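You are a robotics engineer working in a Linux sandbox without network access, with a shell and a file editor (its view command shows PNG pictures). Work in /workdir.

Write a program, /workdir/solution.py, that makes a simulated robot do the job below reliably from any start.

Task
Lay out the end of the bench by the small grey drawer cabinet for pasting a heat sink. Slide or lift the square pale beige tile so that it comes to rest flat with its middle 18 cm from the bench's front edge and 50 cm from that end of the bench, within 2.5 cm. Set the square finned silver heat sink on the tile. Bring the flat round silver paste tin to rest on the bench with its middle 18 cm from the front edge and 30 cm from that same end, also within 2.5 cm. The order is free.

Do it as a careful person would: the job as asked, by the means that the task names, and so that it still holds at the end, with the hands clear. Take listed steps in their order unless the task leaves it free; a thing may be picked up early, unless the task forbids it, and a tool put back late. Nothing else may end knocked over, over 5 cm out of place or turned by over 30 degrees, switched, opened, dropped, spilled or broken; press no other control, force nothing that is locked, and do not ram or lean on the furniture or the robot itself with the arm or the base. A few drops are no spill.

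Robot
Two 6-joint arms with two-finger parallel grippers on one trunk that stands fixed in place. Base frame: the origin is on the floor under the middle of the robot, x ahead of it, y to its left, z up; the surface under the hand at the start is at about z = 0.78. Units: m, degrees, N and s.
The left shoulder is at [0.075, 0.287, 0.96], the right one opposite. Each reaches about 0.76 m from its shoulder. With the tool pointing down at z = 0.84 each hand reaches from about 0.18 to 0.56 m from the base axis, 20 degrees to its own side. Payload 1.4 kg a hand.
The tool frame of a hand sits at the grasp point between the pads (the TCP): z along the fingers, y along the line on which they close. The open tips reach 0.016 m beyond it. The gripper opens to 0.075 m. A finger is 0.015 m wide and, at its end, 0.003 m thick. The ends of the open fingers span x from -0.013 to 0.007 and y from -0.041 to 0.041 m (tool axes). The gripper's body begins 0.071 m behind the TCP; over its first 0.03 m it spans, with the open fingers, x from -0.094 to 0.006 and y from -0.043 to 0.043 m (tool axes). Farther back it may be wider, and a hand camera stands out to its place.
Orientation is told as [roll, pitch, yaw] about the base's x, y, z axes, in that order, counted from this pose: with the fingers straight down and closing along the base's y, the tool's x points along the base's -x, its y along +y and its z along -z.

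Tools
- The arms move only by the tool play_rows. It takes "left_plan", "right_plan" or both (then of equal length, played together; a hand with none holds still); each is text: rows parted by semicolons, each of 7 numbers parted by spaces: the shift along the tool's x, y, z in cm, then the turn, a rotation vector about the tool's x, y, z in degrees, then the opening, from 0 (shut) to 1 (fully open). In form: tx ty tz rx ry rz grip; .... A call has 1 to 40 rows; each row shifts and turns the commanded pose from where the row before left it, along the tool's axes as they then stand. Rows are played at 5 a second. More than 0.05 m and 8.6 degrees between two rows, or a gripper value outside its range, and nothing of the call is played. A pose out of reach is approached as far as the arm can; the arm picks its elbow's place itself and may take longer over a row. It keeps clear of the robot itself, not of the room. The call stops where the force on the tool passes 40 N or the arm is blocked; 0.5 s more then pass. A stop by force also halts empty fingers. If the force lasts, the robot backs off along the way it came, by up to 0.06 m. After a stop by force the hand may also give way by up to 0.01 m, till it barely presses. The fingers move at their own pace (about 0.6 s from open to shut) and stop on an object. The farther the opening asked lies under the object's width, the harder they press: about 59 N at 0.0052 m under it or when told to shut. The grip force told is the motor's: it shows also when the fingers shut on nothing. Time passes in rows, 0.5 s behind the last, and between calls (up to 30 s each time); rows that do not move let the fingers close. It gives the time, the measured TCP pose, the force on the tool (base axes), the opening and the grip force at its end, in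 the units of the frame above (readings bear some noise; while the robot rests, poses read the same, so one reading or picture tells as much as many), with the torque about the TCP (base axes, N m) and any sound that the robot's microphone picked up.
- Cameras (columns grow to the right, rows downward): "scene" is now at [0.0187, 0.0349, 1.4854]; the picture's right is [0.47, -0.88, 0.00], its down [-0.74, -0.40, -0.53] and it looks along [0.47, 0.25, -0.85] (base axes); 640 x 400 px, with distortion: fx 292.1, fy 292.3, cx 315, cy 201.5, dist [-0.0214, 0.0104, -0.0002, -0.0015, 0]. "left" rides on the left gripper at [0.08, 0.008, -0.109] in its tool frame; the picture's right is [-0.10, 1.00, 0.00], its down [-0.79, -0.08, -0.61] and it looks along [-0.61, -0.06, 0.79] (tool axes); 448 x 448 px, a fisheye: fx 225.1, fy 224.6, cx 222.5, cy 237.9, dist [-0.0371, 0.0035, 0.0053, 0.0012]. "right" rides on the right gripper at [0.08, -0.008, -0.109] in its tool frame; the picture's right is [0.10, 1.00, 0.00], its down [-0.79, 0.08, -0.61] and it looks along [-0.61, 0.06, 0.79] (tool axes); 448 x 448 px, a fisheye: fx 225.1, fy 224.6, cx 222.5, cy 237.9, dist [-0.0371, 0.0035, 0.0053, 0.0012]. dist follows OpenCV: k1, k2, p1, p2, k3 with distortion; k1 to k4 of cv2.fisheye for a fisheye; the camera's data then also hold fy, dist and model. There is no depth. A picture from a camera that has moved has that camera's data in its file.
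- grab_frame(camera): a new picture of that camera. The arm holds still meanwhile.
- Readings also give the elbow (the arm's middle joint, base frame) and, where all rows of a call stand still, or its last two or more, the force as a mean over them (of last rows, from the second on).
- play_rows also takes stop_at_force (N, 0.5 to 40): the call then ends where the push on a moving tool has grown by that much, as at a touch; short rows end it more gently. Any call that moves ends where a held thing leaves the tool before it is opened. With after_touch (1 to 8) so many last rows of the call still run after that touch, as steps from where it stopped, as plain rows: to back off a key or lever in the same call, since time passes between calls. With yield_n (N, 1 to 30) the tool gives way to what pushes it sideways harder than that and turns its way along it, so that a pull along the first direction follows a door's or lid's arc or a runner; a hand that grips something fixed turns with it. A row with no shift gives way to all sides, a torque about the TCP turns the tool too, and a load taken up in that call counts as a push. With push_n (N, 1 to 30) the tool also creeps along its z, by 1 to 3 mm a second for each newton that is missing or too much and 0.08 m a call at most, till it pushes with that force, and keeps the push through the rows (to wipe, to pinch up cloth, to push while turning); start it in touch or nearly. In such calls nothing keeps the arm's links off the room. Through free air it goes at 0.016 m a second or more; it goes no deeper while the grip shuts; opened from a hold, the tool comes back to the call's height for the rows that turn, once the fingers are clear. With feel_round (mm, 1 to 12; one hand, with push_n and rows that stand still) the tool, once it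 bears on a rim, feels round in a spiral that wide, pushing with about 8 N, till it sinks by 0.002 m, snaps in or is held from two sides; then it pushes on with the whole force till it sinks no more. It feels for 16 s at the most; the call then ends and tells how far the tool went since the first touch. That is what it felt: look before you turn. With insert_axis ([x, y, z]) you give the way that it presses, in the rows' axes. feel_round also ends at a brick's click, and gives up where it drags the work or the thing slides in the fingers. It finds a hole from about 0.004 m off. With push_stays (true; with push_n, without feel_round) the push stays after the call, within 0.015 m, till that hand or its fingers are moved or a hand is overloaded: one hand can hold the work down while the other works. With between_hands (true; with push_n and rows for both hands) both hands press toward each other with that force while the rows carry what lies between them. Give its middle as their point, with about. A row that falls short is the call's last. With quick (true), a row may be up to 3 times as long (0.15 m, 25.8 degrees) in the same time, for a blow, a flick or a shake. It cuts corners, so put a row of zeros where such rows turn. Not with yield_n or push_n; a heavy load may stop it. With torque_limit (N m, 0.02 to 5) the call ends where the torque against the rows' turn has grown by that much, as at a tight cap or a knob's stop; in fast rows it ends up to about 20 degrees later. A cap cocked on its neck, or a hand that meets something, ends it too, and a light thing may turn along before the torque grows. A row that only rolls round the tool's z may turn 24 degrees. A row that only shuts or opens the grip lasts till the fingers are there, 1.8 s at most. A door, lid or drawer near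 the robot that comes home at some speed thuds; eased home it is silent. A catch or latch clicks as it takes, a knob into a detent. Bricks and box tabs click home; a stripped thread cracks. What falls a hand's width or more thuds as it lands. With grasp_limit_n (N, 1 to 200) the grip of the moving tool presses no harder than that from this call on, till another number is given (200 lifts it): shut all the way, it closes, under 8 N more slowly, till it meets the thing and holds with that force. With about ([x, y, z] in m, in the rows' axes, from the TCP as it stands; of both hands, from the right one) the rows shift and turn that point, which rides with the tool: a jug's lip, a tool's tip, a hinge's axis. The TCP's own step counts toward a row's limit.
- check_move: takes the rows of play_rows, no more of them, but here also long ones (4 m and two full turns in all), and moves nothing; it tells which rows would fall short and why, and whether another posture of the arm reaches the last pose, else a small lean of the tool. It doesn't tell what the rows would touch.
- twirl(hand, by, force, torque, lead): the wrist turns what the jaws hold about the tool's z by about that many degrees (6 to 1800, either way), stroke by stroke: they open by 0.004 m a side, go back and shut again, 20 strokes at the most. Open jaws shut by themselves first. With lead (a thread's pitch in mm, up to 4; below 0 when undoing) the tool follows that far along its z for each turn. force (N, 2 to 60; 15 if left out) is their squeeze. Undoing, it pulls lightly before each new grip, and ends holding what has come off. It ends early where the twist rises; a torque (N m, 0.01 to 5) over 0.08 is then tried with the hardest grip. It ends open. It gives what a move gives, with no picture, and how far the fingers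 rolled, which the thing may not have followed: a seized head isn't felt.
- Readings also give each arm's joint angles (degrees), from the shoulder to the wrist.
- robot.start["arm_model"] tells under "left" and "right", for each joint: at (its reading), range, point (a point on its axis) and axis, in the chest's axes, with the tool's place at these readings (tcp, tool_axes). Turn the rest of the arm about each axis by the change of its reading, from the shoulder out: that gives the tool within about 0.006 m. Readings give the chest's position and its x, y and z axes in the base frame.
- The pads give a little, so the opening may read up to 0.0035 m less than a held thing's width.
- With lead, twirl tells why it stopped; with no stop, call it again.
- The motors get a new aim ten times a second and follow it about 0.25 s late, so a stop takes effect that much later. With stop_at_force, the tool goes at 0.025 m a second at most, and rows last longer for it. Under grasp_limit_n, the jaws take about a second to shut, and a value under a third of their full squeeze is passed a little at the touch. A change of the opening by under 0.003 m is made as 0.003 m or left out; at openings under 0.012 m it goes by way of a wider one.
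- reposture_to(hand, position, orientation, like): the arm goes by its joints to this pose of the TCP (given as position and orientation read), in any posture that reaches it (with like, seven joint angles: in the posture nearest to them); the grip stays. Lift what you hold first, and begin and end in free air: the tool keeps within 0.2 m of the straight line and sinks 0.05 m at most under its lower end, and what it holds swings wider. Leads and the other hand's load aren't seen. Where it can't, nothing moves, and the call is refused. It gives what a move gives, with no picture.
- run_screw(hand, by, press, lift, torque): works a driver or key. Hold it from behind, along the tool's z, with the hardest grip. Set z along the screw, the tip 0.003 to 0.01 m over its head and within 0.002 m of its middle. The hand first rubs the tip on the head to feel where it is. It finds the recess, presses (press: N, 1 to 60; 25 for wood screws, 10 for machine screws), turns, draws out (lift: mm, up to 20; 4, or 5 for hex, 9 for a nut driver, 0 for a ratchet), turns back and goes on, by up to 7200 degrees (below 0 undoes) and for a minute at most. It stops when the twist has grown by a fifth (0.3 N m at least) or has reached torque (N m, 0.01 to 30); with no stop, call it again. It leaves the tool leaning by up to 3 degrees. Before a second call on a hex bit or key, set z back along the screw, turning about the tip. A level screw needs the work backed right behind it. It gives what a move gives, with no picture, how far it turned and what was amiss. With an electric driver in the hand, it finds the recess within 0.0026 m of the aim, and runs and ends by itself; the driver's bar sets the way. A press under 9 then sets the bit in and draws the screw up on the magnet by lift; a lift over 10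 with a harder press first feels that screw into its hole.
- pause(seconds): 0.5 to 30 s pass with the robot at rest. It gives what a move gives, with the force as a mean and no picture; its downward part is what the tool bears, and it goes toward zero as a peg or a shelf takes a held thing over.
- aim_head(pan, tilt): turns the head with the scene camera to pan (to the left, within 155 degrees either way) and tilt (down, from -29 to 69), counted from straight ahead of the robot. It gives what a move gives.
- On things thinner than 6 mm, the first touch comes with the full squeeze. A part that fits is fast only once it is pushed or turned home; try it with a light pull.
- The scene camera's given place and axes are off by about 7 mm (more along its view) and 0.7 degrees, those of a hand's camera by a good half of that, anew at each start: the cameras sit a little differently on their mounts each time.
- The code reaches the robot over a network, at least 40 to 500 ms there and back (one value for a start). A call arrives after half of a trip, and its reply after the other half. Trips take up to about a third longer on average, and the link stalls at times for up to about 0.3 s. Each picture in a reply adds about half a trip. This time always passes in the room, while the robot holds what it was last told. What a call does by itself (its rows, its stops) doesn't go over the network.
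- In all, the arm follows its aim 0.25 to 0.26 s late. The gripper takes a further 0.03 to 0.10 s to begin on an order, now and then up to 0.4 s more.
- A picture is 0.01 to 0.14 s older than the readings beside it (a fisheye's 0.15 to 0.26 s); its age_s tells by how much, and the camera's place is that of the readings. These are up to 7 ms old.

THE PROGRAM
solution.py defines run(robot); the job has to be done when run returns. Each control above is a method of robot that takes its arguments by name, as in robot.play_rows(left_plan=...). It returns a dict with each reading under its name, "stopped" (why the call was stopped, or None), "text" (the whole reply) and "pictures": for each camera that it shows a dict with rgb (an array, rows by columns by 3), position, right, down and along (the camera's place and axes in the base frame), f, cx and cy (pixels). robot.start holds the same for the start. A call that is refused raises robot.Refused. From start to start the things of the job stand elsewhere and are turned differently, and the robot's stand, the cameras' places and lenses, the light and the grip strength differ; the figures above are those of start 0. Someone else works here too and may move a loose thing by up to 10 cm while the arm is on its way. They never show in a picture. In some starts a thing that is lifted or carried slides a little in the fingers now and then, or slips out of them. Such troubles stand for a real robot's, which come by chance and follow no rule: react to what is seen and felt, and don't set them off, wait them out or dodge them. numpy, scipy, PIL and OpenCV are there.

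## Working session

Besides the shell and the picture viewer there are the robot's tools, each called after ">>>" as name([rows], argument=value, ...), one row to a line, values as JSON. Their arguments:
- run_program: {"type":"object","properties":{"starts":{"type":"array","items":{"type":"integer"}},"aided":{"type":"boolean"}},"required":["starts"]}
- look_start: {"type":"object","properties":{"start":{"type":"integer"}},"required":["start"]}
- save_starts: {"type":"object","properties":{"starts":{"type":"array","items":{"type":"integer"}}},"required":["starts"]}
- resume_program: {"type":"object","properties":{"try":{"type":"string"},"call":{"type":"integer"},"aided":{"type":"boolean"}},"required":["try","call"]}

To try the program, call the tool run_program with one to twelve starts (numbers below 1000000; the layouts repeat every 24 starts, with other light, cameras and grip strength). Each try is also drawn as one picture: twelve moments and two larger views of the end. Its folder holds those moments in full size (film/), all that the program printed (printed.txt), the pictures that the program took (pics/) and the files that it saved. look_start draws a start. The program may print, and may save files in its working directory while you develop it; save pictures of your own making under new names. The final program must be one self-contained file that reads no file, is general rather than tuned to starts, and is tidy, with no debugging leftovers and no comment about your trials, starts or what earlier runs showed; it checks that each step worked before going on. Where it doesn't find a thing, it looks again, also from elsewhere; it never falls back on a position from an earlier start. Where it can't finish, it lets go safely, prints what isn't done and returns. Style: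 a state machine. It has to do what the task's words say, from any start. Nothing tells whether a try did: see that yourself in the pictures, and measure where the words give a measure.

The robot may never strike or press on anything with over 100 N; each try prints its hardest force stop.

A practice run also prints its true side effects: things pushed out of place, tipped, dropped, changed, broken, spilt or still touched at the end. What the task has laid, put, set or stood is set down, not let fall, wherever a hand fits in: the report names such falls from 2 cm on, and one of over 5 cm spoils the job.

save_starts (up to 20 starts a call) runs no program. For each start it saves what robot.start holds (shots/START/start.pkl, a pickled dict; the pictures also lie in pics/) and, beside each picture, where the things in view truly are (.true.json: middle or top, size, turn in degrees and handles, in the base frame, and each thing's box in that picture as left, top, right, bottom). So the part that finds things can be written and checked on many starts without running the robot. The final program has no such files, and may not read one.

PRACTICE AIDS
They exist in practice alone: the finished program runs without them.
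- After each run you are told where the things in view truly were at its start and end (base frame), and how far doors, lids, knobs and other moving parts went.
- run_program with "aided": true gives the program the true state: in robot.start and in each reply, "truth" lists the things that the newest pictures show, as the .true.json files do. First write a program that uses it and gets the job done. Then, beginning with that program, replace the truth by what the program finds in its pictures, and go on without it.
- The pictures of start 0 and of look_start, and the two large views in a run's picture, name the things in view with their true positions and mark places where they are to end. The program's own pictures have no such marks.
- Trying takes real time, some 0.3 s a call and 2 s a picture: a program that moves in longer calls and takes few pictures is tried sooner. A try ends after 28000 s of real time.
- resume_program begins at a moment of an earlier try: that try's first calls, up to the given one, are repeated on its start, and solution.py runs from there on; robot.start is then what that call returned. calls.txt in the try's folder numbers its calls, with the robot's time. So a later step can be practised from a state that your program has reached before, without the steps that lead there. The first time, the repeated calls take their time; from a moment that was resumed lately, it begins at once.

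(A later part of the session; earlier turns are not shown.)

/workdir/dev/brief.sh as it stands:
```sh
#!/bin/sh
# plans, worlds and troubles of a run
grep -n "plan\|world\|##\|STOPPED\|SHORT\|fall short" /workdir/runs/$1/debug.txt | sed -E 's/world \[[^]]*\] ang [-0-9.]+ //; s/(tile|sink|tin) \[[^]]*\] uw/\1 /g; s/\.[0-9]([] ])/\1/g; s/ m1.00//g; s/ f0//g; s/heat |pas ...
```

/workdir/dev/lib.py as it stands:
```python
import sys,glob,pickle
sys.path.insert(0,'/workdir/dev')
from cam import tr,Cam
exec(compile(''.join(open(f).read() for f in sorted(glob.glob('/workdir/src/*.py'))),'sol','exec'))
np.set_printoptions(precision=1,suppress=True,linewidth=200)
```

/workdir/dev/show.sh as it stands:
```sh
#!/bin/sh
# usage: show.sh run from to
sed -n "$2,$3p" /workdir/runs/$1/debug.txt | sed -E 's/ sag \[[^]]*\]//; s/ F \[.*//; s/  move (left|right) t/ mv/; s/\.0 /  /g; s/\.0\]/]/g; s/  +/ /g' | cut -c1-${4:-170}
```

>>> run_program(starts=[37,38,39,40,41,42], aided=true)

```text
start 37: the program ran to its end; ended at 493 s after 297 calls; force stops 0; side effects: none; picture: runs/017_start37/film.png
truly, at the start (base frame, m): ceramic tile middle [0.377, 0.073, 0.784], turned 172.0 degrees; repair bench middle [0.934, -1.06, 0.39], turned 180.0 degrees; spare heat sink middle [0.508, 0.258, 0.791], turned 166.0 degrees; thermal paste tin middle [0.511, 0.155, 0.789], turned 70.0 degrees; top left small parts cabinet drawer middle [0.655, 0.22, 1.028], slid to 0.0 (shut 0.0, open 0.125); second left small parts cabinet drawer middle [0.655, 0.22, 0.955], slid to 0.0 (shut 0.0, open 0.125); third left small parts cabinet drawer middle [0.655, 0.22, 0.882], slid to 0.0 (shut 0.0, open 0.125); job card middle [0.625, -0.11, 0.78], turned -99.0 degrees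; bottom left small parts cabinet drawer middle [0.655, 0.22, 0.809], slid to 0.0 (shut 0.0, open 0.125); grey block battery middle [0.605, -0.288, 0.803], turned -172.0 degrees
truly, at the end (base frame, m): ceramic tile middle [0.471, -0.211, 0.784], turned -179.0 degrees; repair bench middle [0.934, -1.06, 0.39], turned 180.0 degrees; spare heat sink middle [0.445, -0.158, 0.799], turned 162.0 degrees; thermal paste tin middle [0.511, 0.155, 0.789], turned 70.0 degrees
truly, parts that move: top left small parts cabinet drawer slides from 0 (shut) to 125 (open) mm: 0 at the start, 0 to 0 on the way, 0 at the end; second left small parts cabinet drawer slides from 0 (shut) to 125 (open) mm: 0 at the start, 0 to 0 on the way, 0 at the end; third left small parts cabinet drawer slides from 0 (shut) to 125 (open) mm: 0 at the start, 0 to 0 on the way, 0 at the end; bottom left small parts cabinet drawer slides from 0 (shut) to 125 (open) mm: 0 at the start, 0 to 0 on the way, 0 at the end; third second small parts cabinet drawer slides from 0 (shut) to 125 (open) mm: 0 at the start, 0 to 0 on the way, 0 at the end; bottom second small parts cabinet drawer slides from 0 (shut) to 125 (open) mm: 0 at the start, 0 to 0 on the way, 0 at the end; second second small parts cabinet drawer slides from 0 (shut) to 125 (open) mm: 0 at the start, 0 to 0 on the way, 0 at the end; top second small parts cabinet drawer slides from 0 (shut) to 125 (open) mm: 0 at the start, 0 to 0 on the way, 0 at the end
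Trouble in approach: the tile seems to have been moved
Trouble in push: the tile doesn't follow the fingers
Trouble in push: the tile doesn't follow the fingers
Trouble in approach: the heat sink seems to have been moved
Trouble in grasp: the fingers didn't close on the heat sink
Trouble in grasp: the fingers didn't close on the heat sink
Trouble in grasp: the fingers didn't close on the heat sink
Trouble in approach: the heat sink isn't where it was
Trouble in grasp: the fingers didn't close on the heat sink
Trouble in grasp: the fingers didn't close on the heat sink
Trouble in approach: the heat sink isn't where it was
Trouble in approach: the heat sink isn't where it was
Trouble in approach: the heat sink isn't where it was
Trouble in approach: the heat sink isn't where it was
Trouble in approach: the heat sink isn't where it was
Trouble in approach: the heat sink isn't where it was
Trouble in approach: the heat sink isn't where it was
Trouble in approach: the heat sink isn't where it was
Trouble in approach: the heat sink isn't where it was
Trouble in approach: the heat sink isn't where it was
Not done: the heat sink is 5.8 cm from its place
Not done: the paste tin is 15.4 cm from its place
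RESULT tile 21 tin 151 sink 59 z799 steps 22

start 38: the program ran to its end; ended at 162 s after 105 calls; force stops 0; side effects: none; picture: runs/017_start38/film.png
truly, at the start (base frame, m): ceramic tile middle [0.317, 0.086, 0.784], turned 131.0 degrees; repair bench middle [0.884, -1.06, 0.39], turned 180.0 degrees; spare heat sink middle [0.443, 0.209, 0.791], turned -86.0 degrees; thermal paste tin middle [0.508, 0.027, 0.789], turned 106.0 degrees; top left small parts cabinet drawer middle [0.605, 0.22, 1.028], slid to 0.0 (shut 0.0, open 0.125); second left small parts cabinet drawer middle [0.605, 0.22, 0.955], slid to 0.0 (shut 0.0, open 0.125); third left small parts cabinet drawer middle [0.605, 0.22, 0.882], slid to 0.0 (shut 0.0, open 0.125); job card middle [0.575, -0.11, 0.78], turned -99.0 degrees; grey block battery middle [0.555, -0.288, 0.803], turned -172.0 degrees; bottom left small parts cabinet drawer middle [0.605, 0.22, 0.809], slid to 0.0 (shut 0.0, open 0.125); button board middle [0.63, -0.22, 0.786], turned -163.0 degrees; top second small parts cabinet drawer middle [0.702, 0.22, 1.028], slid to 0.0 (shut 0.0, open 0.125); second second small parts cabinet drawer middle [0.702, 0.22, 0.955], slid to 0.0 (shut 0.0, open 0.125); purple block battery middle [0.618, -0.338, 0.803], turned 142.0 degrees; green block battery middle [0.655, -0.295, 0.803], turned -155.0 degrees; third second small parts cabinet drawer middle [0.702, 0.22, 0.882], slid to 0.0 (shut 0.0, open 0.125)
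truly, at the end (base frame, m): ceramic tile middle [0.419, -0.195, 0.784], turned 144.0 degrees; repair bench middle [0.884, -1.06, 0.39], turned 180.0 degrees; spare heat sink middle [0.415, -0.2, 0.799], turned -122.0 degrees; thermal paste tin middle [0.422, 0.005, 0.789], turned 106.0 degrees; grey block battery middle [0.555, -0.288, 0.803], turned -172.0 degrees; top left small parts cabinet drawer middle [0.605, 0.22, 1.028], slid to 0.0 (shut 0.0, open 0.125); second left small parts cabinet drawer middle [0.605, 0.22, 0.955], slid to 0.0 (shut 0.0, open 0.125); third left small parts cabinet drawer middle [0.605, 0.22, 0.882], slid to 0.0 (shut 0.0, open 0.125)
truly, parts that move: top left small parts cabinet drawer slides from 0 (shut) to 125 (open) mm: 0 at the start, 0 to 0 on the way, 0 at the end; second left small parts cabinet drawer slides from 0 (shut) to 125 (open) mm: 0 at the start, 0 to 0 on the way, 0 at the end; third left small parts cabinet drawer slides from 0 (shut) to 125 (open) mm: 0 at the start, 0 to 0 on the way, 0 at the end; bottom left small parts cabinet drawer slides from 0 (shut) to 125 (open) mm: 0 at the start, 0 to 0 on the way, 0 at the end; top second small parts cabinet drawer slides from 0 (shut) to 125 (open) mm: 0 at the start, 0 to 0 on the way, 0 at the end; second second small parts cabinet drawer slides from 0 (shut) to 125 (open) mm: 0 at the start, 0 to 0 on the way, 0 at the end; third second small parts cabinet drawer slides from 0 (shut) to 125 (open) mm: 0 at the start, 0 to 0 on the way, 0 at the end; bottom second small parts cabinet drawer slides from 0 (shut) to 125 (open) mm: 0 at the start, 0 to 0 on the way, 0 at the end
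Trouble in approach: the heat sink seems to have been moved
RESULT tile 5 tin 5 sink 6 z799 steps 4

start 39: the program ran to its end; ended at 127 s after 82 calls; force stops 0; side effects: none; picture: runs/017_start39/film.png
truly, at the start (base frame, m): ceramic tile middle [0.343, 0.012, 0.784], turned -148.0 degrees; repair bench middle [0.934, -1.01, 0.39], turned 180.0 degrees; spare heat sink middle [0.516, 0.264, 0.791], turned 34.0 degrees; thermal paste tin middle [0.472, 0.161, 0.789], turned 77.0 degrees; second left small parts cabinet drawer middle [0.655, 0.27, 0.955], slid to 0.0 (shut 0.0, open 0.125); spare capacitor middle [0.66, 0.231, 0.872], turned 171.0 degrees; top left small parts cabinet drawer middle [0.655, 0.27, 1.028], slid to 0.0 (shut 0.0, open 0.125); third left small parts cabinet drawer middle [0.655, 0.27, 0.882], slid to 0.0 (shut 0.0, open 0.125); grey block battery middle [0.605, -0.238, 0.803], turned -172.0 degrees; bottom left small parts cabinet drawer middle [0.655, 0.27, 0.809], slid to 0.0 (shut 0.0, open 0.125); job card middle [0.625, -0.06, 0.78], turned -99.0 degrees; button board middle [0.68, -0.17, 0.786], turned -163.0 degrees; second second small parts cabinet drawer middle [0.752, 0.27, 0.955], slid to 0.0 (shut 0.0, open 0.125); purple block battery middle [0.668, -0.288, 0.803], turned 142.0 degrees; top second small parts cabinet drawer middle [0.752, 0.27, 1.028], slid to 0.0 (shut 0.0, open 0.125); third second small parts cabinet drawer middle [0.752, 0.27, 0.882], slid to 0.0 (shut 0.0, open 0.125)
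truly, at the end (base frame, m): ceramic tile middle [0.464, -0.132, 0.784], turned -139.0 degrees; repair bench middle [0.934, -1.01, 0.39], turned 180.0 degrees; spare heat sink middle [0.466, -0.138, 0.799], turned -50.0 degrees; thermal paste tin middle [0.462, 0.059, 0.789], turned 78.0 degrees
truly, parts that move: second left small parts cabinet drawer slides from 0 (shut) to 125 (open) mm: 0 at the start, 0 to 0 on the way, 0 at the end; top left small parts cabinet drawer slides from 0 (shut) to 125 (open) mm: 0 at the start, 0 to 0 on the way, 0 at the end; third left small parts cabinet drawer slides from 0 (shut) to 125 (open) mm: 0 at the start, 0 to 0 on the way, 0 at the end; bottom left small parts cabinet drawer slides from 0 (shut) to 125 (open) mm: 0 at the start, 0 to 0 on the way, 0 at the end; second second small parts cabinet drawer slides from 0 (shut) to 125 (open) mm: 0 at the start, 0 to 0 on the way, 0 at the end; top second small parts cabinet drawer slides from 0 (shut) to 125 (open) mm: 0 at the start, 0 to 0 on the way, 0 at the end; third second small parts cabinet drawer slides from 0 (shut) to 125 (open) mm: 0 at the start, 0 to 0 on the way, 0 at the end; test key slides from 0 (shut) to 2 (open) mm: -0 at the start, -0 to -0 on the way, -0 at the end
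RESULT tile 10 tin 8 sink 6 z799 steps 3

start 40: the program ran to its end; ended at 120 s after 81 calls; force stops 0; side effects: none; picture: runs/017_start40/film.png
truly, at the start (base frame, m): ceramic tile middle [0.432, -0.008, 0.784], turned -116.0 degrees; repair bench middle [0.934, -1.06, 0.39], turned 180.0 degrees; spare heat sink middle [0.557, 0.158, 0.791], turned -12.0 degrees; thermal paste tin middle [0.581, 0.072, 0.789], turned 82.0 degrees; job card middle [0.625, -0.11, 0.78], turned -99.0 degrees; second left small parts cabinet drawer middle [0.655, 0.22, 0.955], slid to 0.0 (shut 0.0, open 0.125); top left small parts cabinet drawer middle [0.655, 0.22, 1.028], slid to 0.0 (shut 0.0, open 0.125); grey block battery middle [0.605, -0.288, 0.803], turned -172.0 degrees; third left small parts cabinet drawer middle [0.655, 0.22, 0.882], slid to 0.0 (shut 0.0, open 0.125); bottom left small parts cabinet drawer middle [0.655, 0.22, 0.809], slid to 0.0 (shut 0.0, open 0.125); button board middle [0.68, -0.22, 0.786], turned -163.0 degrees; purple block battery middle [0.668, -0.338, 0.803], turned 142.0 degrees
truly, at the end (base frame, m): ceramic tile middle [0.465, -0.188, 0.784], turned -119.0 degrees; repair bench middle [0.934, -1.06, 0.39], turned 180.0 degrees; spare heat sink middle [0.465, -0.19, 0.799], turned -36.0 degrees; thermal paste tin middle [0.466, 0.007, 0.789], turned 85.0 degrees
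truly, parts that move: second left small parts cabinet drawer slides from 0 (shut) to 125 (open) mm: 0 at the start, 0 to 0 on the way, 0 at the end; top left small parts cabinet drawer slides from 0 (shut) to 125 (open) mm: 0 at the start, 0 to 0 on the way, 0 at the end; third left small parts cabinet drawer slides from 0 (shut) to 125 (open) mm: 0 at the start, 0 to 0 on the way, 0 at the end; bottom left small parts cabinet drawer slides from 0 (shut) to 125 (open) mm: 0 at the start, 0 to 0 on the way, 0 at the end; third second small parts cabinet drawer slides from 0 (shut) to 125 (open) mm: 0 at the start, 0 to 0 on the way, 0 at the end; bottom second small parts cabinet drawer slides from 0 (shut) to 125 (open) mm: 0 at the start, 0 to 0 on the way, 0 at the end; second second small parts cabinet drawer slides from 0 (shut) to 125 (open) mm: 0 at the start, 0 to 0 on the way, 0 at the end; cooling fan rotor turns from 0 (shut) to 360 (open) degrees: -0 at the start, -0 to -0 on the way, -0 at the end
RESULT tile 5 tin 5 sink 2 z799 steps 3

start 41: the program ran to its end; ended at 407 s after 217 calls; force stops 0; side effects: none; picture: runs/017_start41/film.png
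truly, at the start (base frame, m): ceramic tile middle [0.547, -0.015, 0.784], turned -180.0 degrees; repair bench middle [0.984, -1.06, 0.39], turned 180.0 degrees; spare heat sink middle [0.591, 0.271, 0.791], turned -160.0 degrees; thermal paste tin middle [0.63, 0.111, 0.789], turned -170.0 degrees; second left small parts cabinet drawer middle [0.705, 0.22, 0.955], slid to 0.0 (shut 0.0, open 0.125); top left small parts cabinet drawer middle [0.705, 0.22, 1.028], slid to 0.0 (shut 0.0, open 0.125); third left small parts cabinet drawer middle [0.705, 0.22, 0.882], slid to 0.0 (shut 0.0, open 0.125); bottom left small parts cabinet drawer middle [0.705, 0.22, 0.809], slid to 0.0 (shut 0.0, open 0.125); job card middle [0.675, -0.11, 0.78], turned -99.0 degrees; grey block battery middle [0.655, -0.288, 0.803], turned -172.0 degrees
truly, at the end (base frame, m): ceramic tile middle [0.522, -0.191, 0.784], turned -158.0 degrees; repair bench middle [0.984, -1.06, 0.39], turned 180.0 degrees; spare heat sink middle [0.522, -0.192, 0.799], turned -159.0 degrees; thermal paste tin middle [0.524, 0.012, 0.789], turned 179.0 degrees
truly, parts that move: second left small parts cabinet drawer slides from 0 (shut) to 125 (open) mm: 0 at the start, 0 to 0 on the way, 0 at the end; top left small parts cabinet drawer slides from 0 (shut) to 125 (open) mm: 0 at the start, 0 to 0 on the way, 0 at the end; third left small parts cabinet drawer slides from 0 (shut) to 125 (open) mm: 0 at the start, 0 to 0 on the way, 0 at the end; bottom left small parts cabinet drawer slides from 0 (shut) to 125 (open) mm: 0 at the start, 0 to 0 on the way, 0 at the end; third second small parts cabinet drawer slides from 0 (shut) to 125 (open) mm: 0 at the start, 0 to 0 on the way, 0 at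 the end; bottom second small parts cabinet drawer slides from 0 (shut) to 125 (open) mm: 0 at the start, 0 to 0 on the way, 0 at the end; second second small parts cabinet drawer slides from 0 (shut) to 125 (open) mm: 0 at the start, 0 to 0 on the way, 0 at the end; top second small parts cabinet drawer slides from 0 (shut) to 125 (open) mm: 0 at the start, 0 to 0 on the way, 0 at the end
Trouble in approach: the tile seems to have been moved
Trouble in push: the tile doesn't follow the fingers
Trouble in push: the tile doesn't follow the fingers
Trouble in push: the tile doesn't follow the fingers
Trouble in carry: stopped in row 7 (right hand): the held thing left the tool; the commanded pose is now the measured one
Trouble in carry: stopped in row 2 (left hand): the held thing left the tool; the commanded pose is now the measured one
RESULT tile 2 tin 4 sink 1 z799 steps 10

start 42: the program ran to its end; ended at 192 s after 120 calls; force stops 0; side effects: none; picture: runs/017_start42/film.png
truly, at the start (base frame, m): ceramic tile middle [0.372, -0.062, 0.784], turned 1.0 degrees; repair bench middle [0.934, -1.06, 0.39], turned 180.0 degrees; spare heat sink middle [0.56, 0.273, 0.791], turned 112.0 degrees; thermal paste tin middle [0.544, 0.159, 0.789], turned -162.0 degrees; second left small parts cabinet drawer middle [0.655, 0.22, 0.955], slid to 0.0 (shut 0.0, open 0.125); top left small parts cabinet drawer middle [0.655, 0.22, 1.028], slid to 0.0 (shut 0.0, open 0.125); third left small parts cabinet drawer middle [0.655, 0.22, 0.882], slid to 0.0 (shut 0.0, open 0.125); job card middle [0.625, -0.11, 0.78], turned -99.0 degrees; grey block battery middle [0.605, -0.288, 0.803], turned -172.0 degrees; bottom left small parts cabinet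 drawer middle [0.655, 0.22, 0.809], slid to 0.0 (shut 0.0, open 0.125); button board middle [0.68, -0.22, 0.786], turned -163.0 degrees
truly, at the end (base frame, m): ceramic tile middle [0.468, -0.191, 0.784], turned -5.0 degrees; repair bench middle [0.934, -1.06, 0.39], turned 180.0 degrees; spare heat sink middle [0.468, -0.192, 0.799], turned 53.0 degrees; thermal paste tin middle [0.47, 0.002, 0.789], turned -165.0 degrees
truly, parts that move: second left small parts cabinet drawer slides from 0 (shut) to 125 (open) mm: 0 at the start, 0 to 0 on the way, 0 at the end; top left small parts cabinet drawer slides from 0 (shut) to 125 (open) mm: 0 at the start, 0 to 0 on the way, 0 at the end; third left small parts cabinet drawer slides from 0 (shut) to 125 (open) mm: 0 at the start, 0 to 0 on the way, 0 at the end; bottom left small parts cabinet drawer slides from 0 (shut) to 125 (open) mm: 0 at the start, 0 to 0 on the way, 0 at the end; cooling fan rotor turns from 0 (shut) to 360 (open) degrees: -0 at the start, -0 to -0 on the way, -0 at the end; third second small parts cabinet drawer slides from 0 (shut) to 125 (open) mm: 0 at the start, 0 to 0 on the way, 0 at the end; bottom second small parts cabinet drawer slides from 0 (shut) to 125 (open) mm: 0 at the start, 0 to 0 on the way, 0 at the end; second second small parts cabinet drawer slides from 0 (shut) to 125 (open) mm: 0 at the start, 0 to 0 on the way, 0 at the end
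RESULT tile 2 tin 8 sink 1 z799 steps 5
```

```bash
cd /workdir && for s in 37 41; do echo == $s; dev/brief.sh 017_start$s | head -50; done
```

```text
== 37
5: [304 160] sink [212 50] y77 tin [216 150] y0 tile [85 230] y82
6: plan Push tile right yaw 110 tilt 24 lean 0 -> [467 -197] [180 500]
12:## Trouble in approach: the tile seems to have been moved
19: [304 160] sink [212 50] y77 tin [216 150] y0 tile [74 295] y83
20: plan Push tile right yaw 118 tilt 8 lean 0 -> [467 -197] [180 500]
77: [304 160] sink [212 50] y77 tin [216 150] y0 tile [180 496] y76
78: plan Carry sink left yaw -13 tilt 48 lean 0 -> [467 -194] [180 496]
112: [304 160] sink [168 506] y60 m0.81 tin [216 150] y0 tile [181 562] y80 m0.81
113: plan Push tile right yaw -88 tilt 8 lean 0 -> [467 -197] [180 500]
157:## Trouble in push: the tile doesn't follow the fingers
164: [304 160] sink [154 456] y74 m0.79 tin [216 150] y0 tile [177 509] y2 m0.81
165: plan Push tile right yaw -103 tilt -0 lean 0 -> [467 -197] [180 500]
191:## Trouble in push: the tile doesn't follow the fingers
198: [304 160] sink [155 455] y73 m0.76 tin [216 150] y0 tile [178 508] y2 m0.81
199: plan Carry sink left yaw -95 tilt 48 lean -0 -> [465 -206] [178 508]
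206:## Trouble in approach: the sink seems to have been moved
213: [304 160] sink [155 455] y73 m0.76 tin [216 150] y0 tile [178 508] y2 m0.81
214: plan Carry sink left yaw -95 tilt 35 lean 0 -> [465 -206] [178 508]
225:## Trouble in grasp: the fingers didn't close on the sink
232: [304 160] sink [155 455] y73 m0.77 tin [216 150] y0 tile [178 508] y2 m0.81
233: plan Carry sink left yaw -95 tilt 48 lean 0 -> [465 -206] [178 508]
241:## Trouble in grasp: the fingers didn't close on the sink
248: [304 160] sink [155 455] y73 m0.76 tin [216 150] y0 tile [178 508] y2 m0.81
249: plan Carry sink left yaw -95 tilt 35 lean 0 -> [466 -206] [178 508]
257:## Trouble in grasp: the fingers didn't close on the sink
264: [304 160] sink [155 455] y73 m0.76 tin [216 150] y0 tile [178 508] y2 m0.81
265: plan Carry sink left yaw -95 tilt 48 lean 0 -> [465 -206] [178 508]
268:## Trouble in approach: the sink isn't where it was
274: [304 160] sink [155 455] y73 m0.76 tin [216 150] y0 tile [178 508] y2 m0.81
275: plan Carry sink left yaw -95 tilt 35 lean -0 -> [465 -206] [178 508]
283:## Trouble in grasp: the fingers didn't close on the sink
290: [304 160] sink [155 455] y73 m0.76 tin [216 150] y0 tile [178 508] y2 m0.81
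291: plan Carry sink left yaw -95 tilt 48 lean 0 -> [466 -206] [178 508]
299:## Trouble in grasp: the fingers didn't close on the sink
306: [304 160] sink [155 455] y73 m0.76 tin [216 150] y0 tile [178 508] y2 m0.81
307: plan Carry sink left yaw -95 tilt 35 lean 0 -> [466 -206] [178 508]
310:## Trouble in approach: the sink isn't where it was
316: [304 160] sink [155 455] y73 m0.76 tin [216 150] y0 tile [178 508] y2 m0.81
317: plan Carry sink left yaw -95 tilt 35 lean -0 -> [466 -206] [178 508]
320:## Trouble in approach: the sink isn't where it was
326: [304 160] sink [155 455] y73 m0.76 tin [216 150] y0 tile [178 508] y2 m0.81
327: plan Carry sink left yaw -95 tilt 48 lean 0 -> [465 -206] [178 508]
330:## Trouble in approach: the sink isn't where it was
336: [304 160] sink [155 455] y73 m0.76 tin [216 150] y0 tile [178 508] y2 m0.81
337: plan Carry sink left yaw -95 tilt 35 lean 0 -> [465 -206] [178 508]
340:## Trouble in approach: the sink isn't where it was
346: [304 160] sink [155 455] y73 m0.76 tin [216 150] y0 tile [178 508] y2 m0.81
347: plan Carry sink left yaw -95 tilt 48 lean 0 -> [465 -206] [178 508]
350:## Trouble in approach: the sink isn't where it was
356: [304 160] sink [155 455] y73 m0.76 tin [216 150] y0 tile [178 508] y2 m0.81
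== 41
5: [310 164] sink [247 38] y20 m0.97 tin [287 196] y0 tile [204 320] y-0
6: plan Push tile right yaw 62 tilt 40 lean 0 -> [455 -161] [125 471]
12:## Trouble in approach: the tile seems to have been moved
19: [310 164] sink [246 38] y17 m0.97 tin [287 196] y0 tile [156 264] y-0
20: plan Push tile right yaw 75 tilt 40 lean 0 -> [431 -169] [101 479]
48:## Trouble in push: the tile doesn't follow the fingers
55: [310 164] sink [247 38] y20 m0.97 tin [287 196] y0 tile [150 282] y5
56: plan Push tile right yaw 97 tilt 40 lean 0 -> [509 -190] [180 500]
82:## Trouble in push: the tile doesn't follow the fingers
89: [310 164] sink [247 38] y20 m0.97 tin [287 196] y0 tile [155 315] y11
90: plan Push tile right yaw 97 tilt 40 lean 0 -> [509 -190] [180 500]
142:## Trouble in push: the tile doesn't follow the fingers
149: [312 164] sink [247 38] y20 m0.98 tin [287 196] y0 tile [186 479] y23
150: plan Push tile right yaw 73 tilt 24 lean 0 -> [509 -190] [180 500]
175: [310 164] sink [247 38] y20 m0.97 tin [287 196] y0 tile [179 494] y22
176: plan Carry sink left yaw 20 tilt 40 lean 0 -> [411 -9] [80 320]
200: [310 164] sink [85 309] y20 tin [287 196] y0 tile [179 494] y22
201: plan Carry sink right yaw 20 tilt 20 lean 0 -> [509 -184] [179 494]
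213: STOPPED ['head pan, tilt: [4.9, 60]', 'stopped in row 7 (right hand): the held thing left the tool; the commanded pose is now the measured one']
214:## Trouble in carry: stopped in row 7 (right hand): the held thing left the tool; the commanded pose is now the measured one
221: [310 164] sink [103 346] y21 tin [287 196] y0 tile [179 494] y22
222: plan Carry sink right yaw 21 tilt 20 lean 0 -> [509 -184] [179 494]
250: [310 164] sink [180 496] y21 f8 m0.46 tin [287 196] y0 tile [179 494] y22 m0.60
251: plan Carry tin left yaw 20 tilt 44 lean 0 -> [511 9] [180 300]
263: STOPPED ['head pan, tilt: [4.9, 60]', 'stopped in row 2 (left hand): the held thing left the tool; the commanded pose is now the measured one']
264:## Trouble in carry: stopped in row 2 (left hand): the held thing left the tool; the commanded pose is now the measured one
271: [310 164] sink [180 496] y20 f8 m0.46 tin [288 198] y0 tile [179 494] y22 m0.60
272: plan Carry tin left yaw 20 tilt 44 lean 0 -> [511 9] [180 300]
294: [310 164] sink [180 496] y21 f8 m0.46 tin [183 294] y0 tile [179 494] y22 m0.60
```

View /workdir/runs/017_start37/film.png

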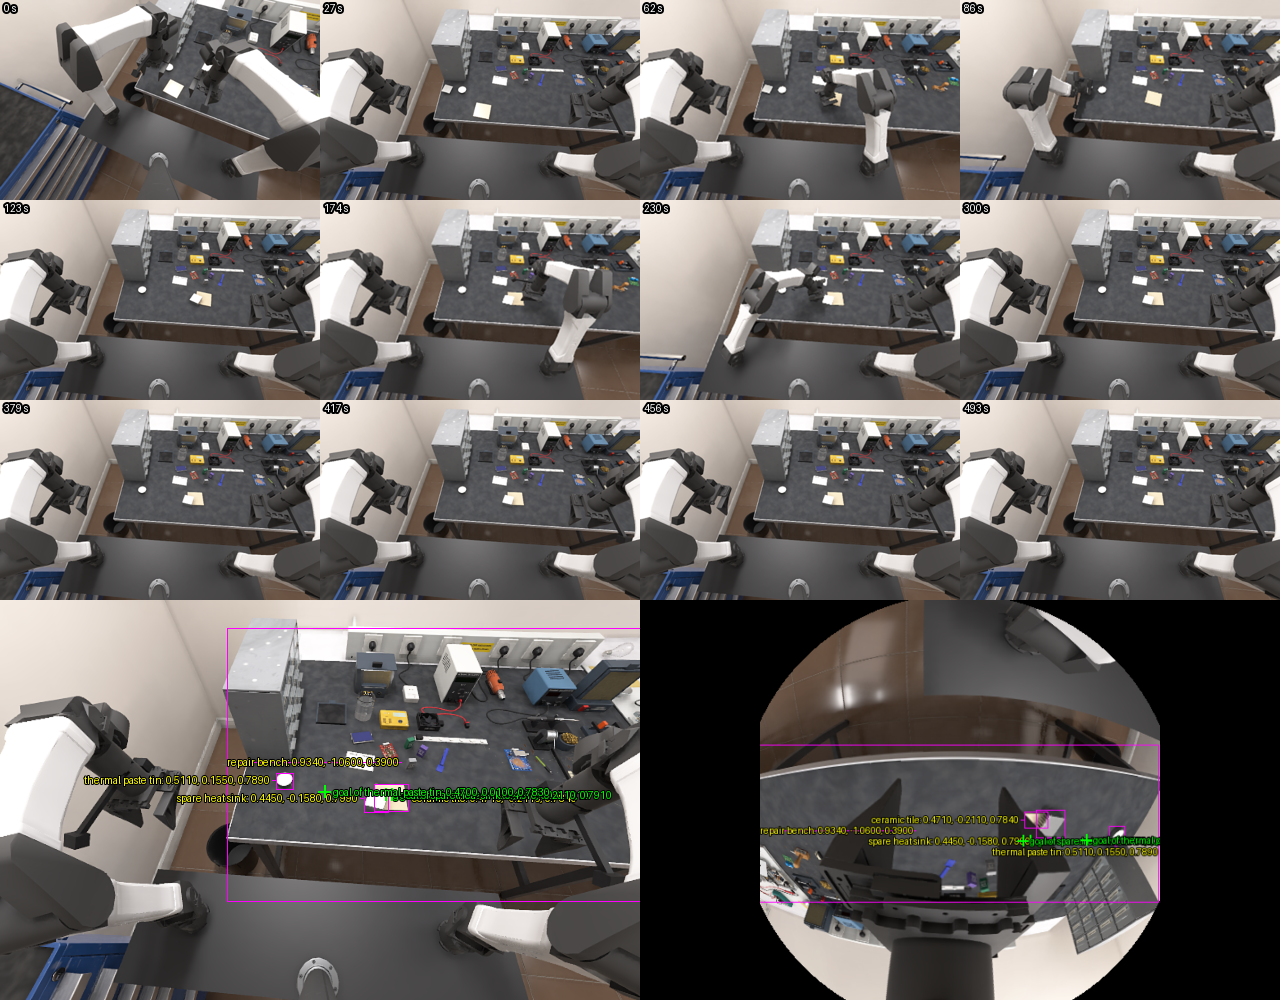

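```bash
cd /workdir && dev/show.sh 017_start37 76 112 210; cat dev/ov.py
```

```text
 check every row is in reach
 world [280.2 299.6] ang 0.8 [304 160] heat sink [493.3 252.3] uw[212.3 50.4] y77 f0 m1.00 paste tin [499 152.6] uw[216.6 150.2] y0 f0 m1.00 tile [467.7 -194.6] uw[180.3 496.9] y76 f0 m1.00
 plan Carry heat sink left yaw -13 tilt 48 lean 0 -> [467.7 -194.6] [180.3 496.9]
APPROACH t 72.2 call 55
 pic 21 left call 57 tile [473 -199 784] y165 t0 sink [508 258 791] y166 t0 tin [511 155 789] y70 t0
 correct by [-14.6 -5.8 -1.1] [0.8 1.3 -1.5] shift [-14.6 -5.8 -1.1] [0.7 1.4 -1.5] tipz 66.2
 mv 82.4 to [486.3 253.9 830.2] err [-1 0.5 -0.5] [-0.1 -0.1 0.1] tipz 34.5 op 74.9 sp 91
 pic 22 left call 59 tile [473 -199 784] y165 t0 sink [508 258 791] y166 t0 tin [511 155 789] y70 t0
 correct by [-1.1 2.6 -0.5] [0 0 -0.2] shift [-15.7 -3.3 -1.7] [0.7 1.4 -1.7] tipz 34.0
 mv 84.4 to [486.3 253.9 800.2] err [0.3 -0.3 -0.4] [0 0.3 0] tipz 4.5 op 74.9 sp 91
GRASP t 84.4 call 60
CARRY t 87.5 call 62
 mv 88.7 to [487.1 253.7 813] err [-4.7 1.3 -5.7] [0.1 1.2 0.1] tipz 12 op 60.1 sp 90
 mv 89.6 to [487.1 253.7 813] err [-0.6 -0 -1.9] [0.1 0.3 0.1] tipz 15.9 op 60.1 sp 91
 mv 93.2 to [361.1 149.5 813] err [2.9 -2.2 4.1] [-0.1 -0.7 -0.2] tipz 22.1 op 59.1 sp 46
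 mv 94.2 to [361.1 149.5 813] err [2.7 -0.7 3.2] [-0.5 -0.9 0] tipz 21.2 op 59.1 sp 45
 mv 95.1 to [361.1 149.5 813] err [2.5 -2 3.1] [-0.4 -0.9 -0.1] tipz 21.1 op 59.1 sp 45
 mv 99.7 to [425.9 -66.1 828] err [-3.9 3.8 -6.5] [1.1 1 0.1] tipz 26.2 op 59.1 sp 138
 mv 100.7 to [425.9 -66.1 828] err [0 0.4 -1.1] [0.4 0.4 0] tipz 31.7 op 59.1 sp 140
 pic 23 left call 70 tile [473 -199 784] y165 t0 sink [451 -57 798] y142 t2 tin [511 155 789] y70 t0
 correct by [22.7 -0.5 -11.1] [0.1 0 -1.3] shift [7 -3.7 -12.7] [0.8 1.4 -3] tipz 20.6
 mv 104.1 to [462.6 -190.8 828] err [-0.7 8.5 -7.3] [1.7 0.6 0] tipz 25.4 op 59.1 sp 53
 mv 105 to [462.6 -190.8 828] err [-1.3 0.9 -1.7] [0.3 0.4 0.3] tipz 31.1 op 59.1 sp 51
 pic 24 left call 73 tile [474 -266 784] y169 t0 sink [467 -180 805] y144 t3 tin [511 155 789] y70 t0
 correct by [13.5 27.5 -14] [0.1 0 -3.5] shift [20.5 23.7 -26.7] [0.9 1.5 -6.5] tipz 17.1
 mv 106.8 to [462.6 -190.8 828] err [-0.3 -5 3.6] [-1.5 -0.1 -0.6] tipz 36.7 op 59.1 sp 31
 mv 107.8 to [462.6 -190.8 828] err [1.9 -1.2 2] [-0.7 -0 0.1] tipz 35 op 59.1 sp 30
SET_DOWN t 107.8 call 75
 mv 110 to [462.6 -190.8 804] err [-0.3 -2.7 3.6] [-0.3 -0.3 0.1] tipz 12.6 op 59.1 sp 33
 mv 111.3 to [462.6 -190.8 799] err [1.6 -2.5 7.8] [-0.6 -0.4 0.2] tipz 11.8 op 59.1 sp 33
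WITHDRAW t 111.3 call 77
 mv 115.8 to [464.9 -193.4 845] err [0.4 0.8 -6] [0.6 0.2 0.1] tipz 44 op 74.9 sp 26
SURVEY t 115.8 call 80
 pic 25 scene call 83 tile [474 -266 784] y169 t0 sink [458 -210 799] y148 t12 tin [511 155 789] y70 t0
CHOOSE t 122.8 call 83
 check every row is in reach
 world [280.3 299.6] ang 0.8 [304 160] heat sink [456.3 -204.3] uw[168.7 506.4] y60 f0 m0.81 paste tin [499 152.5] uw[216.6 150.2] y0 f0 m1.00 tile [469.9 -260.3] uw[181.6 562.6] y80 f0 m0.81
from lib import *
SH={s.name:s for s in (TILE,SINK,TIN)}
def load(run): return pickle.load(open(f'/workdir/runs/{run}/log.pkl','rb'))
def rec_view(r):
    e=Eye(); e.seat,e.certainty=r['seat']; return e.view(r['pic'],Pose(*r['read']),r['opening'])
def rec_things(r): return {SH[n]:Thing(SH[n],*v) for n,v in r['things'].items()}
def rec_world(r): return World(Bench(*r['bench']),rec_things(r),None)
def draw(v,pose,marks,opening,k=2,crop=None):
    im=cv2.resize(v.rgb.astype(np.uint8)[...,::-1],None,fx=k,fy=k,interpolation=cv2.INTER_CUBIC)
    m=mounted(v,pose)
    for pts,*_ in marks:
        for p in m.project(pts): cv2.circle(im,tuple(np.clip(np.round((p+.5)*k-.5),-9999,9999).astype(int).tolist()),1,(0,0,255),-1)
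    for p in v.project(finger_edges(opening)[0]): cv2.circle(im,tuple(np.round((p+.5)*k-.5).astype(int).tolist()),1,(0,255,0),-1)
    return im if crop is None else im[int(crop[1]*k):int(crop[3]*k),int(crop[0]*k):int(crop[2]*k)]
def grid(ims,cols):
    while len(ims)%cols: ims.append(ims[0]*0)
    cv2.imwrite('/workdir/v/a.png',np.vstack([np.hstack(ims[i:i+cols]) for i in range(0,len(ims),cols)]))
if __name__=='__main__':
    ims=[]
    for a in sys.argv[1:]:
        if '_' in a: st,log=load(a); continue
        r=log[int(a)]; v=rec_view(r); w=rec_world(r)
        ims.append(draw(v,Pose(*r['pose']),[thing_edges(t) for t in w.things.values()]+bench_edges(w.bench),r['opening'],k=1.25,crop=(0,30,448,370)))
    grid(ims,min(3,len(ims)))
```

```bash
cd /workdir && dev/show.sh 017_start41 20 142 190
```

```text
 plan Push tile right yaw 75 tilt 40 lean 0 -> [431.2 -169.6] [101.6 479.9]
APPROACH t 30.9 call 15
 pic 4 right call 17 tile [498 42 784] y-180 t0 sink [591 271 791] y-160 t0 tin [630 111 789] y-170 t0
 correct by [-42.5 49.7 -0.5] [-1.1 -1.3 -0.6] shift [-9.5 0.4 0.2] [0.2 -0.2 0.1] tipz 56.5
 mv 42 to [505.7 110.3 819.6] err [0.8 1.3 4.3] [0.4 -0.2 -0.3] tipz 27.8 op 75 sp 18
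 mv 43.3 to [505.7 110.3 819.6] err [-3.3 -2 -5.5] [-0.5 0.6 0] tipz 17.9 op 75 sp 20
 mv 44.7 to [505.7 110.3 819.6] err [0.2 0.4 1.5] [0 0.1 -0] tipz 25 op 75 sp 17
 pic 5 right call 21 tile [498 42 784] y-180 t0 sink [591 271 791] y-160 t0 tin [630 111 789] y-170 t0
 correct by [-1 0.6 -0.6] [0 -0 0.2] shift [-10.5 1 -0.4] [0.2 -0.2 0.3] tipz 24.4
 mv 47.3 to [505.7 110.3 799.6] err [1.4 1.4 4.7] [0.4 -0.8 0.1] tipz 8.2 op 75 sp 21
PUSH t 47.3 call 22
 pic 6 right call 23 tile [498 42 784] y-180 t0 sink [591 271 791] y-160 t0 tin [630 111 789] y-170 t0
 correct by [0 0 0.3] [0 -0 0] shift [-10.5 1 -0.2] [0.2 -0.3 0.3] tipz 8.5
 mv 50.2 to [500.9 87.6 799.6] err [3.1 5.3 -1.9] [0.5 -0.3 0.2] tipz 1.7 op 75 sp 34
 pic 7 right call 25 tile [498 42 784] y-180 t0 sink [591 271 791] y-160 t0 tin [630 111 789] y-170 t0
 correct by [0 0 -0.2] [0.1 -0 -0] shift [-10.5 1 -0.4] [0.3 -0.3 0.3] tipz 1.5
 mv 53 to [497.6 68.9 799.6] err [0.9 4.7 2.5] [0.9 -0.7 0.3] tipz 6.1 op 75 sp 50
 pic 8 right call 27 tile [495 34 784] y-178 t0 sink [591 271 791] y-160 t0 tin [630 111 789] y-170 t0
 correct by [0 0 0.4] [0 -0 -0] shift [-10.5 1 0] [0.3 -0.3 0.3] tipz 6.5
 mv 56 to [492.8 51.3 800.1] err [1.7 1.4 4.8] [0.7 -0.3 0.1] tipz 8.4 op 75 sp 44
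 pic 9 right call 29 tile [493 27 784] y-176 t0 sink [591 271 791] y-160 t0 tin [630 111 789] y-170 t0
 correct by [0 0 1] [0.1 0 -0] shift [-10.5 1 1] [0.4 -0.4 0.3] tipz 9.4
 mv 59 to [488.5 30.4 800.4] err [2.9 5.1 5.8] [1.4 -0.7 0.2] tipz 9.3 op 75 sp 39
 pic 10 right call 31 tile [493 26 784] y-176 t0 sink [591 271 791] y-160 t0 tin [630 111 789] y-170 t0
 correct by [0 0 0.2] [0.1 0 -0] shift [-10.5 1 1.2] [0.5 -0.5 0.3] tipz 9.6
 mv 62 to [485.5 13.5 800.6] err [2.1 1.8 6.6] [0.4 -0.6 -0.2] tipz 10.2 op 75 sp 31
 pic 11 right call 33 tile [492 24 784] y-175 t0 sink [591 271 791] y-160 t0 tin [630 111 789] y-170 t0
 correct by [0 0 -0.1] [0.1 0 -0] shift [-10.5 1 1.1] [0.5 -0.5 0.3] tipz 10.0
## Trouble in push: the tile doesn't follow the fingers
WITHDRAW t 62 call 33
 mv 66.7 to [487.1 16.2 847.1] err [-0.5 -0.1 -2.7] [-0.2 0.3 0] tipz 47.3 op 75 sp 22
SURVEY t 66.7 call 35
 pic 12 scene call 38 tile [492 24 784] y-175 t0 sink [591 271 791] y-160 t0 tin [630 111 789] y-170 t0
CHOOSE t 73.1 call 38
 check every row is in reach
 world [334.1 311.2] ang -0.5 [310 164] heat sink [580.9 270.3] uw[247.2 38.5] y20 f0 m0.97 paste tin [620 112.2] uw[287.8 196.2] y0 f0 m1.00 tile [482.3 27.2] uw[150.9 282.5] y5 f0 m1.00
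 plan Push tile right yaw 97 tilt 40 lean 0 -> [509.4 -190.5] [180 500]
APPROACH t 73.1 call 39
 pic 13 right call 41 tile [492 24 784] y-175 t0 sink [591 271 791] y-160 t0 tin [630 111 789] y-170 t0
 correct by [1.8 0.1 0.1] [0 0.2 -0.3] shift [-8.7 1.1 1.2] [0.7 -0.4 0] tipz 58.8
 mv 83.3 to [475.2 85.1 819.6] err [0.2 -2.1 -0.2] [-0.2 0.2 -0.3] tipz 23.3 op 75 sp 22
 pic 14 right call 43 tile [492 24 784] y-175 t0 sink [591 271 791] y-160 t0 tin [630 111 789] y-170 t0
 correct by [0.4 -1.5 -1] [0 -0 0] shift [-8.3 -0.4 0.3] [0.6 -0.4 0] tipz 22.3
 mv 86 to [475.2 85.1 799.6] err [0.5 -0.4 1.3] [0.1 -0.2 -0.1] tipz 4.9 op 75 sp 25
PUSH t 86 call 44
 pic 15 right call 45 tile [492 24 784] y-175 t0 sink [591 271 791] y-160 t0 tin [630 111 789] y-170 t0
 correct by [0 0 0.2] [0 -0 0] shift [-8.3 -0.4 0.5] [0.6 -0.4 0] tipz 5.0
 mv 88.8 to [478.9 59.9 799.6] err [-2.2 10.3 0.2] [1.3 0.1 0.8] tipz 3.9 op 75 sp 32
 pic 16 right call 47 tile [493 20 784] y-173 t0 sink [591 271 791] y-160 t0 tin [630 111 789] y-170 t0
 correct by [0 0 -0.3] [0 -0 -0] shift [-8.3 -0.4 0.2] [0.6 -0.5 0] tipz 3.6
 mv 91.5 to [479.4 45.7 799.6] err [-0.6 4.6 1.8] [0.8 -0.2 0.6] tipz 5.4 op 75 sp 39
 pic 17 right call 49 tile [496 4 784] y-172 t0 sink [591 271 791] y-160 t0 tin [630 111 789] y-170 t0
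 correct by [0 0 0.5] [0.1 -0 -0] shift [-8.3 -0.4 0.7] [0.7 -0.5 0] tipz 5.9
 mv 94.5 to [481.3 27.3 800.1] err [1.8 0.2 5.2] [0.4 0.1 -0.3] tipz 8.7 op 75 sp 33
 pic 18 right call 51 tile [497 -4 784] y-170 t0 sink [591 271 791] y-160 t0 tin [630 111 789] y-170 t0
 correct by [0 0 0.6] [0.1 0 -0] shift [-8.3 -0.4 1.3] [0.7 -0.6 0] tipz 9.3
 mv 97.3 to [485.5 4.4 800.4] err [-0.1 6.8 5.4] [1.8 0 0.1] tipz 9 op 75 sp 31
 pic 19 right call 53 tile [497 -6 784] y-170 t0 sink [591 271 791] y-160 t0 tin [630 111 789] y-170 t0
 correct by [0 0 0.2] [0.1 0 -0] shift [-8.3 -0.4 1.5] [0.8 -0.6 0] tipz 9.2
 mv 100.3 to [487.9 -13.2 800.4] err [0.2 5.6 6.1] [1.3 -0.3 0.2] tipz 9.7 op 75 sp 37
 pic 20 right call 55 tile [497 -9 784] y-169 t0 sink [591 271 791] y-160 t0 tin [630 111 789] y-170 t0
 correct by [0 0 0.1] [0.1 0 -0] shift [-8.3 -0.4 1.7] [0.9 -0.6 0] tipz 9.8
## Trouble in push: the tile doesn't follow the fingers
WITHDRAW t 100.3 call 55
 mv 105 to [486.7 -5.5 846.8] err [-0.2 0.3 -5] [-0.3 0.6 0.2] tipz 45 op 75 sp 27
SURVEY t 105 call 57
 pic 21 scene call 60 tile [497 -9 784] y-169 t0 sink [591 271 791] y-160 t0 tin [630 111 789] y-170 t0
CHOOSE t 111.2 call 60
 check every row is in reach
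 world [334.1 311.2] ang -0.5 [310 164] heat sink [580.9 270.5] uw[247.2 38.5] y20 f0 m0.97 paste tin [620.1 112.3] uw[287.9 196.3] y0 f0 m1.00 tile [486.9 -5.5] uw[155.8 315.3] y11 f0 m1.00
 plan Push tile right yaw 97 tilt 40 lean 0 -> [509.4 -190.4] [180 500]
APPROACH t 111.2 call 61
 pic 22 right call 63 tile [497 -9 784] y-169 t0 sink [591 271 791] y-160 t0 tin [630 111 789] y-170 t0
 correct by [-1 2.2 0.2] [-0.4 0.1 -0.1] shift [-9.2 1.7 1.8] [0.6 -0.4 -0] tipz 58.0
 mv 121.1 to [479.8 53.3 819.6] err [3.2 1.4 1.7] [0.5 -0.6 0.2] tipz 25.3 op 75 sp 32
 mv 122.5 to [479.8 53.3 819.6] err [-4 -3.4 -5.8] [-0.8 0.9 -0.3] tipz 17.7 op 75 sp 35
 mv 123.8 to [479.8 53.3 819.6] err [0.9 -0.2 0.8] [-0.2 -0.3 0.3] tipz 24.3 op 75 sp 32
 pic 23 right call 67 tile [497 -9 784] y-169 t0 sink [591 271 791] y-160 t0 tin [630 111 789] y-170 t0
 correct by [0.6 -1.5 -1.2] [0 -0 -0] shift [-8.6 0.2 0.6] [0.6 -0.4 -0.1] tipz 23.1
 mv 126.3 to [479.8 53.3 799.6] err [2.8 1 2] [0.3 -0.2 0.1] tipz 5.5 op 75 sp 34
PUSH t 126.3 call 68
 pic 24 right call 69 tile [497 -9 784] y-169 t0 sink [591 271 791] y-160 t0 tin [630 111 789] y-170 t0
 correct by [0 0 0.1] [0 -0 0] shift [-8.6 0.2 0.8] [0.6 -0.5 -0.1] tipz 5.7
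 mv 129.1 to [485.7 29.6 799.6] err [-2.8 7.7 0.5] [1.3 -0.1 1] tipz 4.2 op 75 sp 41
 pic 25 right call 71 tile [497 -13 784] y-170 t0 sink [591 271 791] y-160 t0 tin [630 111 789] y-170 t0
 correct by [0 0 0] [0.1 -0 0] shift [-8.6 0.2 0.8] [0.6 -0.5 -0.1] tipz 4.2
 mv 132.2 to [485.5 14.5 800.1] err [1.5 8.7 4.2] [2.2 -0.3 0.3] tipz 7.9 op 75 sp 36
 pic 26 right call 73 tile [498 -23 784] y-172 t0 sink [591 271 791] y-160 t0 tin [630 111 789] y-170 t0
 correct by [0 0 0.2] [0.2 -0 0] shift [-8.6 0.2 1] [0.8 -0.6 -0.1] tipz 8.0
 mv 135 to [490 -1 800.1] err [-1.2 6.6 4.9] [1.1 -0.2 0.3] tipz 8.5 op 75 sp 39
 pic 27 right call 75 tile [501 -37 784] y-168 t0 sink [591 271 791] y-160 t0 tin [630 111 789] y-170 t0
 correct by [0 0 0.7] [0.1 0 -0] shift [-8.6 0.2 1.7] [0.9 -0.6 -0.1] tipz 9.1
 mv 138 to [491.1 -17.3 800.4] err [1.1 1.4 5.5] [0.3 -0 0] tipz 9.1 op 75 sp 33
 pic 28 right call 77 tile [507 -57 784] y-164 t0 sink [591 271 791] y-160 t0 tin [630 111 789] y-170 t0
 correct by [0 0 0] [0.1 0 -0] shift [-8.6 0.2 1.7] [0.9 -0.7 -0.1] tipz 9.1
 mv 140.8 to [493.9 -39.1 800.6] err [2.1 3.5 5.4] [0.8 -0.5 0.4] tipz 8.9 op 75 sp 31
 pic 29 right call 79 tile [513 -77 784] y-162 t0 sink [591 271 791] y-160 t0 tin [630 111 789] y-170 t0
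 correct by [0 0 0.1] [0.1 0 -0] shift [-8.6 0.2 1.8] [1 -0.7 -0.1] tipz 9.1
 mv 143.8 to [496.6 -58.8 800.6] err [3 5.7 5.2] [1.2 -1 0.4] tipz 8.7 op 75 sp 30
 pic 30 right call 81 tile [518 -94 784] y-161 t0 sink [591 271 791] y-160 t0 tin [630 111 789] y-170 t0
 correct by [0 0 -0.4] [0 -0 -0] shift [-8.6 0.2 1.5] [1 -0.7 -0.1] tipz 8.3
 mv 146.7 to [499.3 -78 800.6] err [2.2 10.9 4.4] [1.4 -1.5 0.6] tipz 7.9 op 75 sp 36
 pic 31 right call 83 tile [520 -107 784] y-160 t0 sink [591 271 791] y-160 t0 tin [630 111 789] y-170 t0
 correct by [0 0 0.3] [0 -0 -0] shift [-8.6 0.2 1.7] [1.1 -0.7 -0.1] tipz 8.2
 mv 149.7 to [499.8 -90.4 800.4] err [4.3 -2.4 5.2] [-0 -0.9 0.5] tipz 8.7 op 75 sp 32
 pic 32 right call 85 tile [525 -134 784] y-160 t0 sink [591 271 791] y-160 t0 tin [630 111 789] y-170 t0
 correct by [0 0 -0.3] [0 -0 -0] shift [-8.6 0.2 1.4] [1.1 -0.7 -0.1] tipz 8.3
 mv 152.6 to [499.9 -118.5 800.4] err [4.7 6.1 4.1] [0.8 -1.4 0.7] tipz 7.6 op 75 sp 42
 pic 33 right call 87 tile [526 -153 784] y-159 t0 sink [591 271 791] y-160 t0 tin [630 111 789] y-170 t0
 correct by [0 0 0.1] [0 -0 -0] shift [-8.6 0.2 1.5] [1.1 -0.8 -0.1] tipz 7.7
 mv 155.4 to [500.7 -137.9 800.4] err [4 5.7 4] [0.8 -1.4 0.7] tipz 7.4 op 75 sp 49
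 pic 34 right call 89 tile [527 -171 784] y-158 t0 sink [591 271 791] y-160 t0 tin [630 111 789] y-170 t0
 correct by [0 0 0.2] [0 -0 -0] shift [-8.6 0.2 1.7] [1.1 -0.8 -0.1] tipz 7.7
 mv 158.1 to [502.7 -146 800.4] err [1.9 11.3 3.7] [1.2 -1.1 0.8] tipz 7.1 op 75 sp 49
 pic 35 right call 91 tile [528 -173 784] y-158 t0 sink [591 271 791] y-160 t0 tin [630 111 789] y-170 t0
 correct by [0 0 0.8] [0 -0 -0] shift [-8.6 0.2 2.6] [1.1 -0.8 -0.1] tipz 8.0
 mv 160.4 to [502.9 -146.3 800.4] err [1.7 9.3 4.7] [1.2 -0.8 1] tipz 8.2 op 75 sp 49
 pic 36 right call 93 tile [528 -175 784] y-157 t0 sink [591 271 791] y-160 t0 tin [630 111 789] y-170 t0
 correct by [0 0 -0.3] [0 -0 -0] shift [-8.6 0.2 2.3] [1.1 -0.9 -0.1] tipz 7.9
 mv 163 to [503.1 -146.8 800.4] err [1.3 9.3 4.7] [1.4 -0.8 0.9] tipz 8.2 op 75 sp 49
 pic 37 right call 95 tile [528 -175 784] y-157 t0 sink [591 271 791] y-160 t0 tin [630 111 789] y-170 t0
 correct by [0 0 0.3] [0 -0 -0] shift [-8.6 0.2 2.6] [1.2 -0.9 -0.1] tipz 8.5
## Trouble in push: the tile doesn't follow the fingers
```

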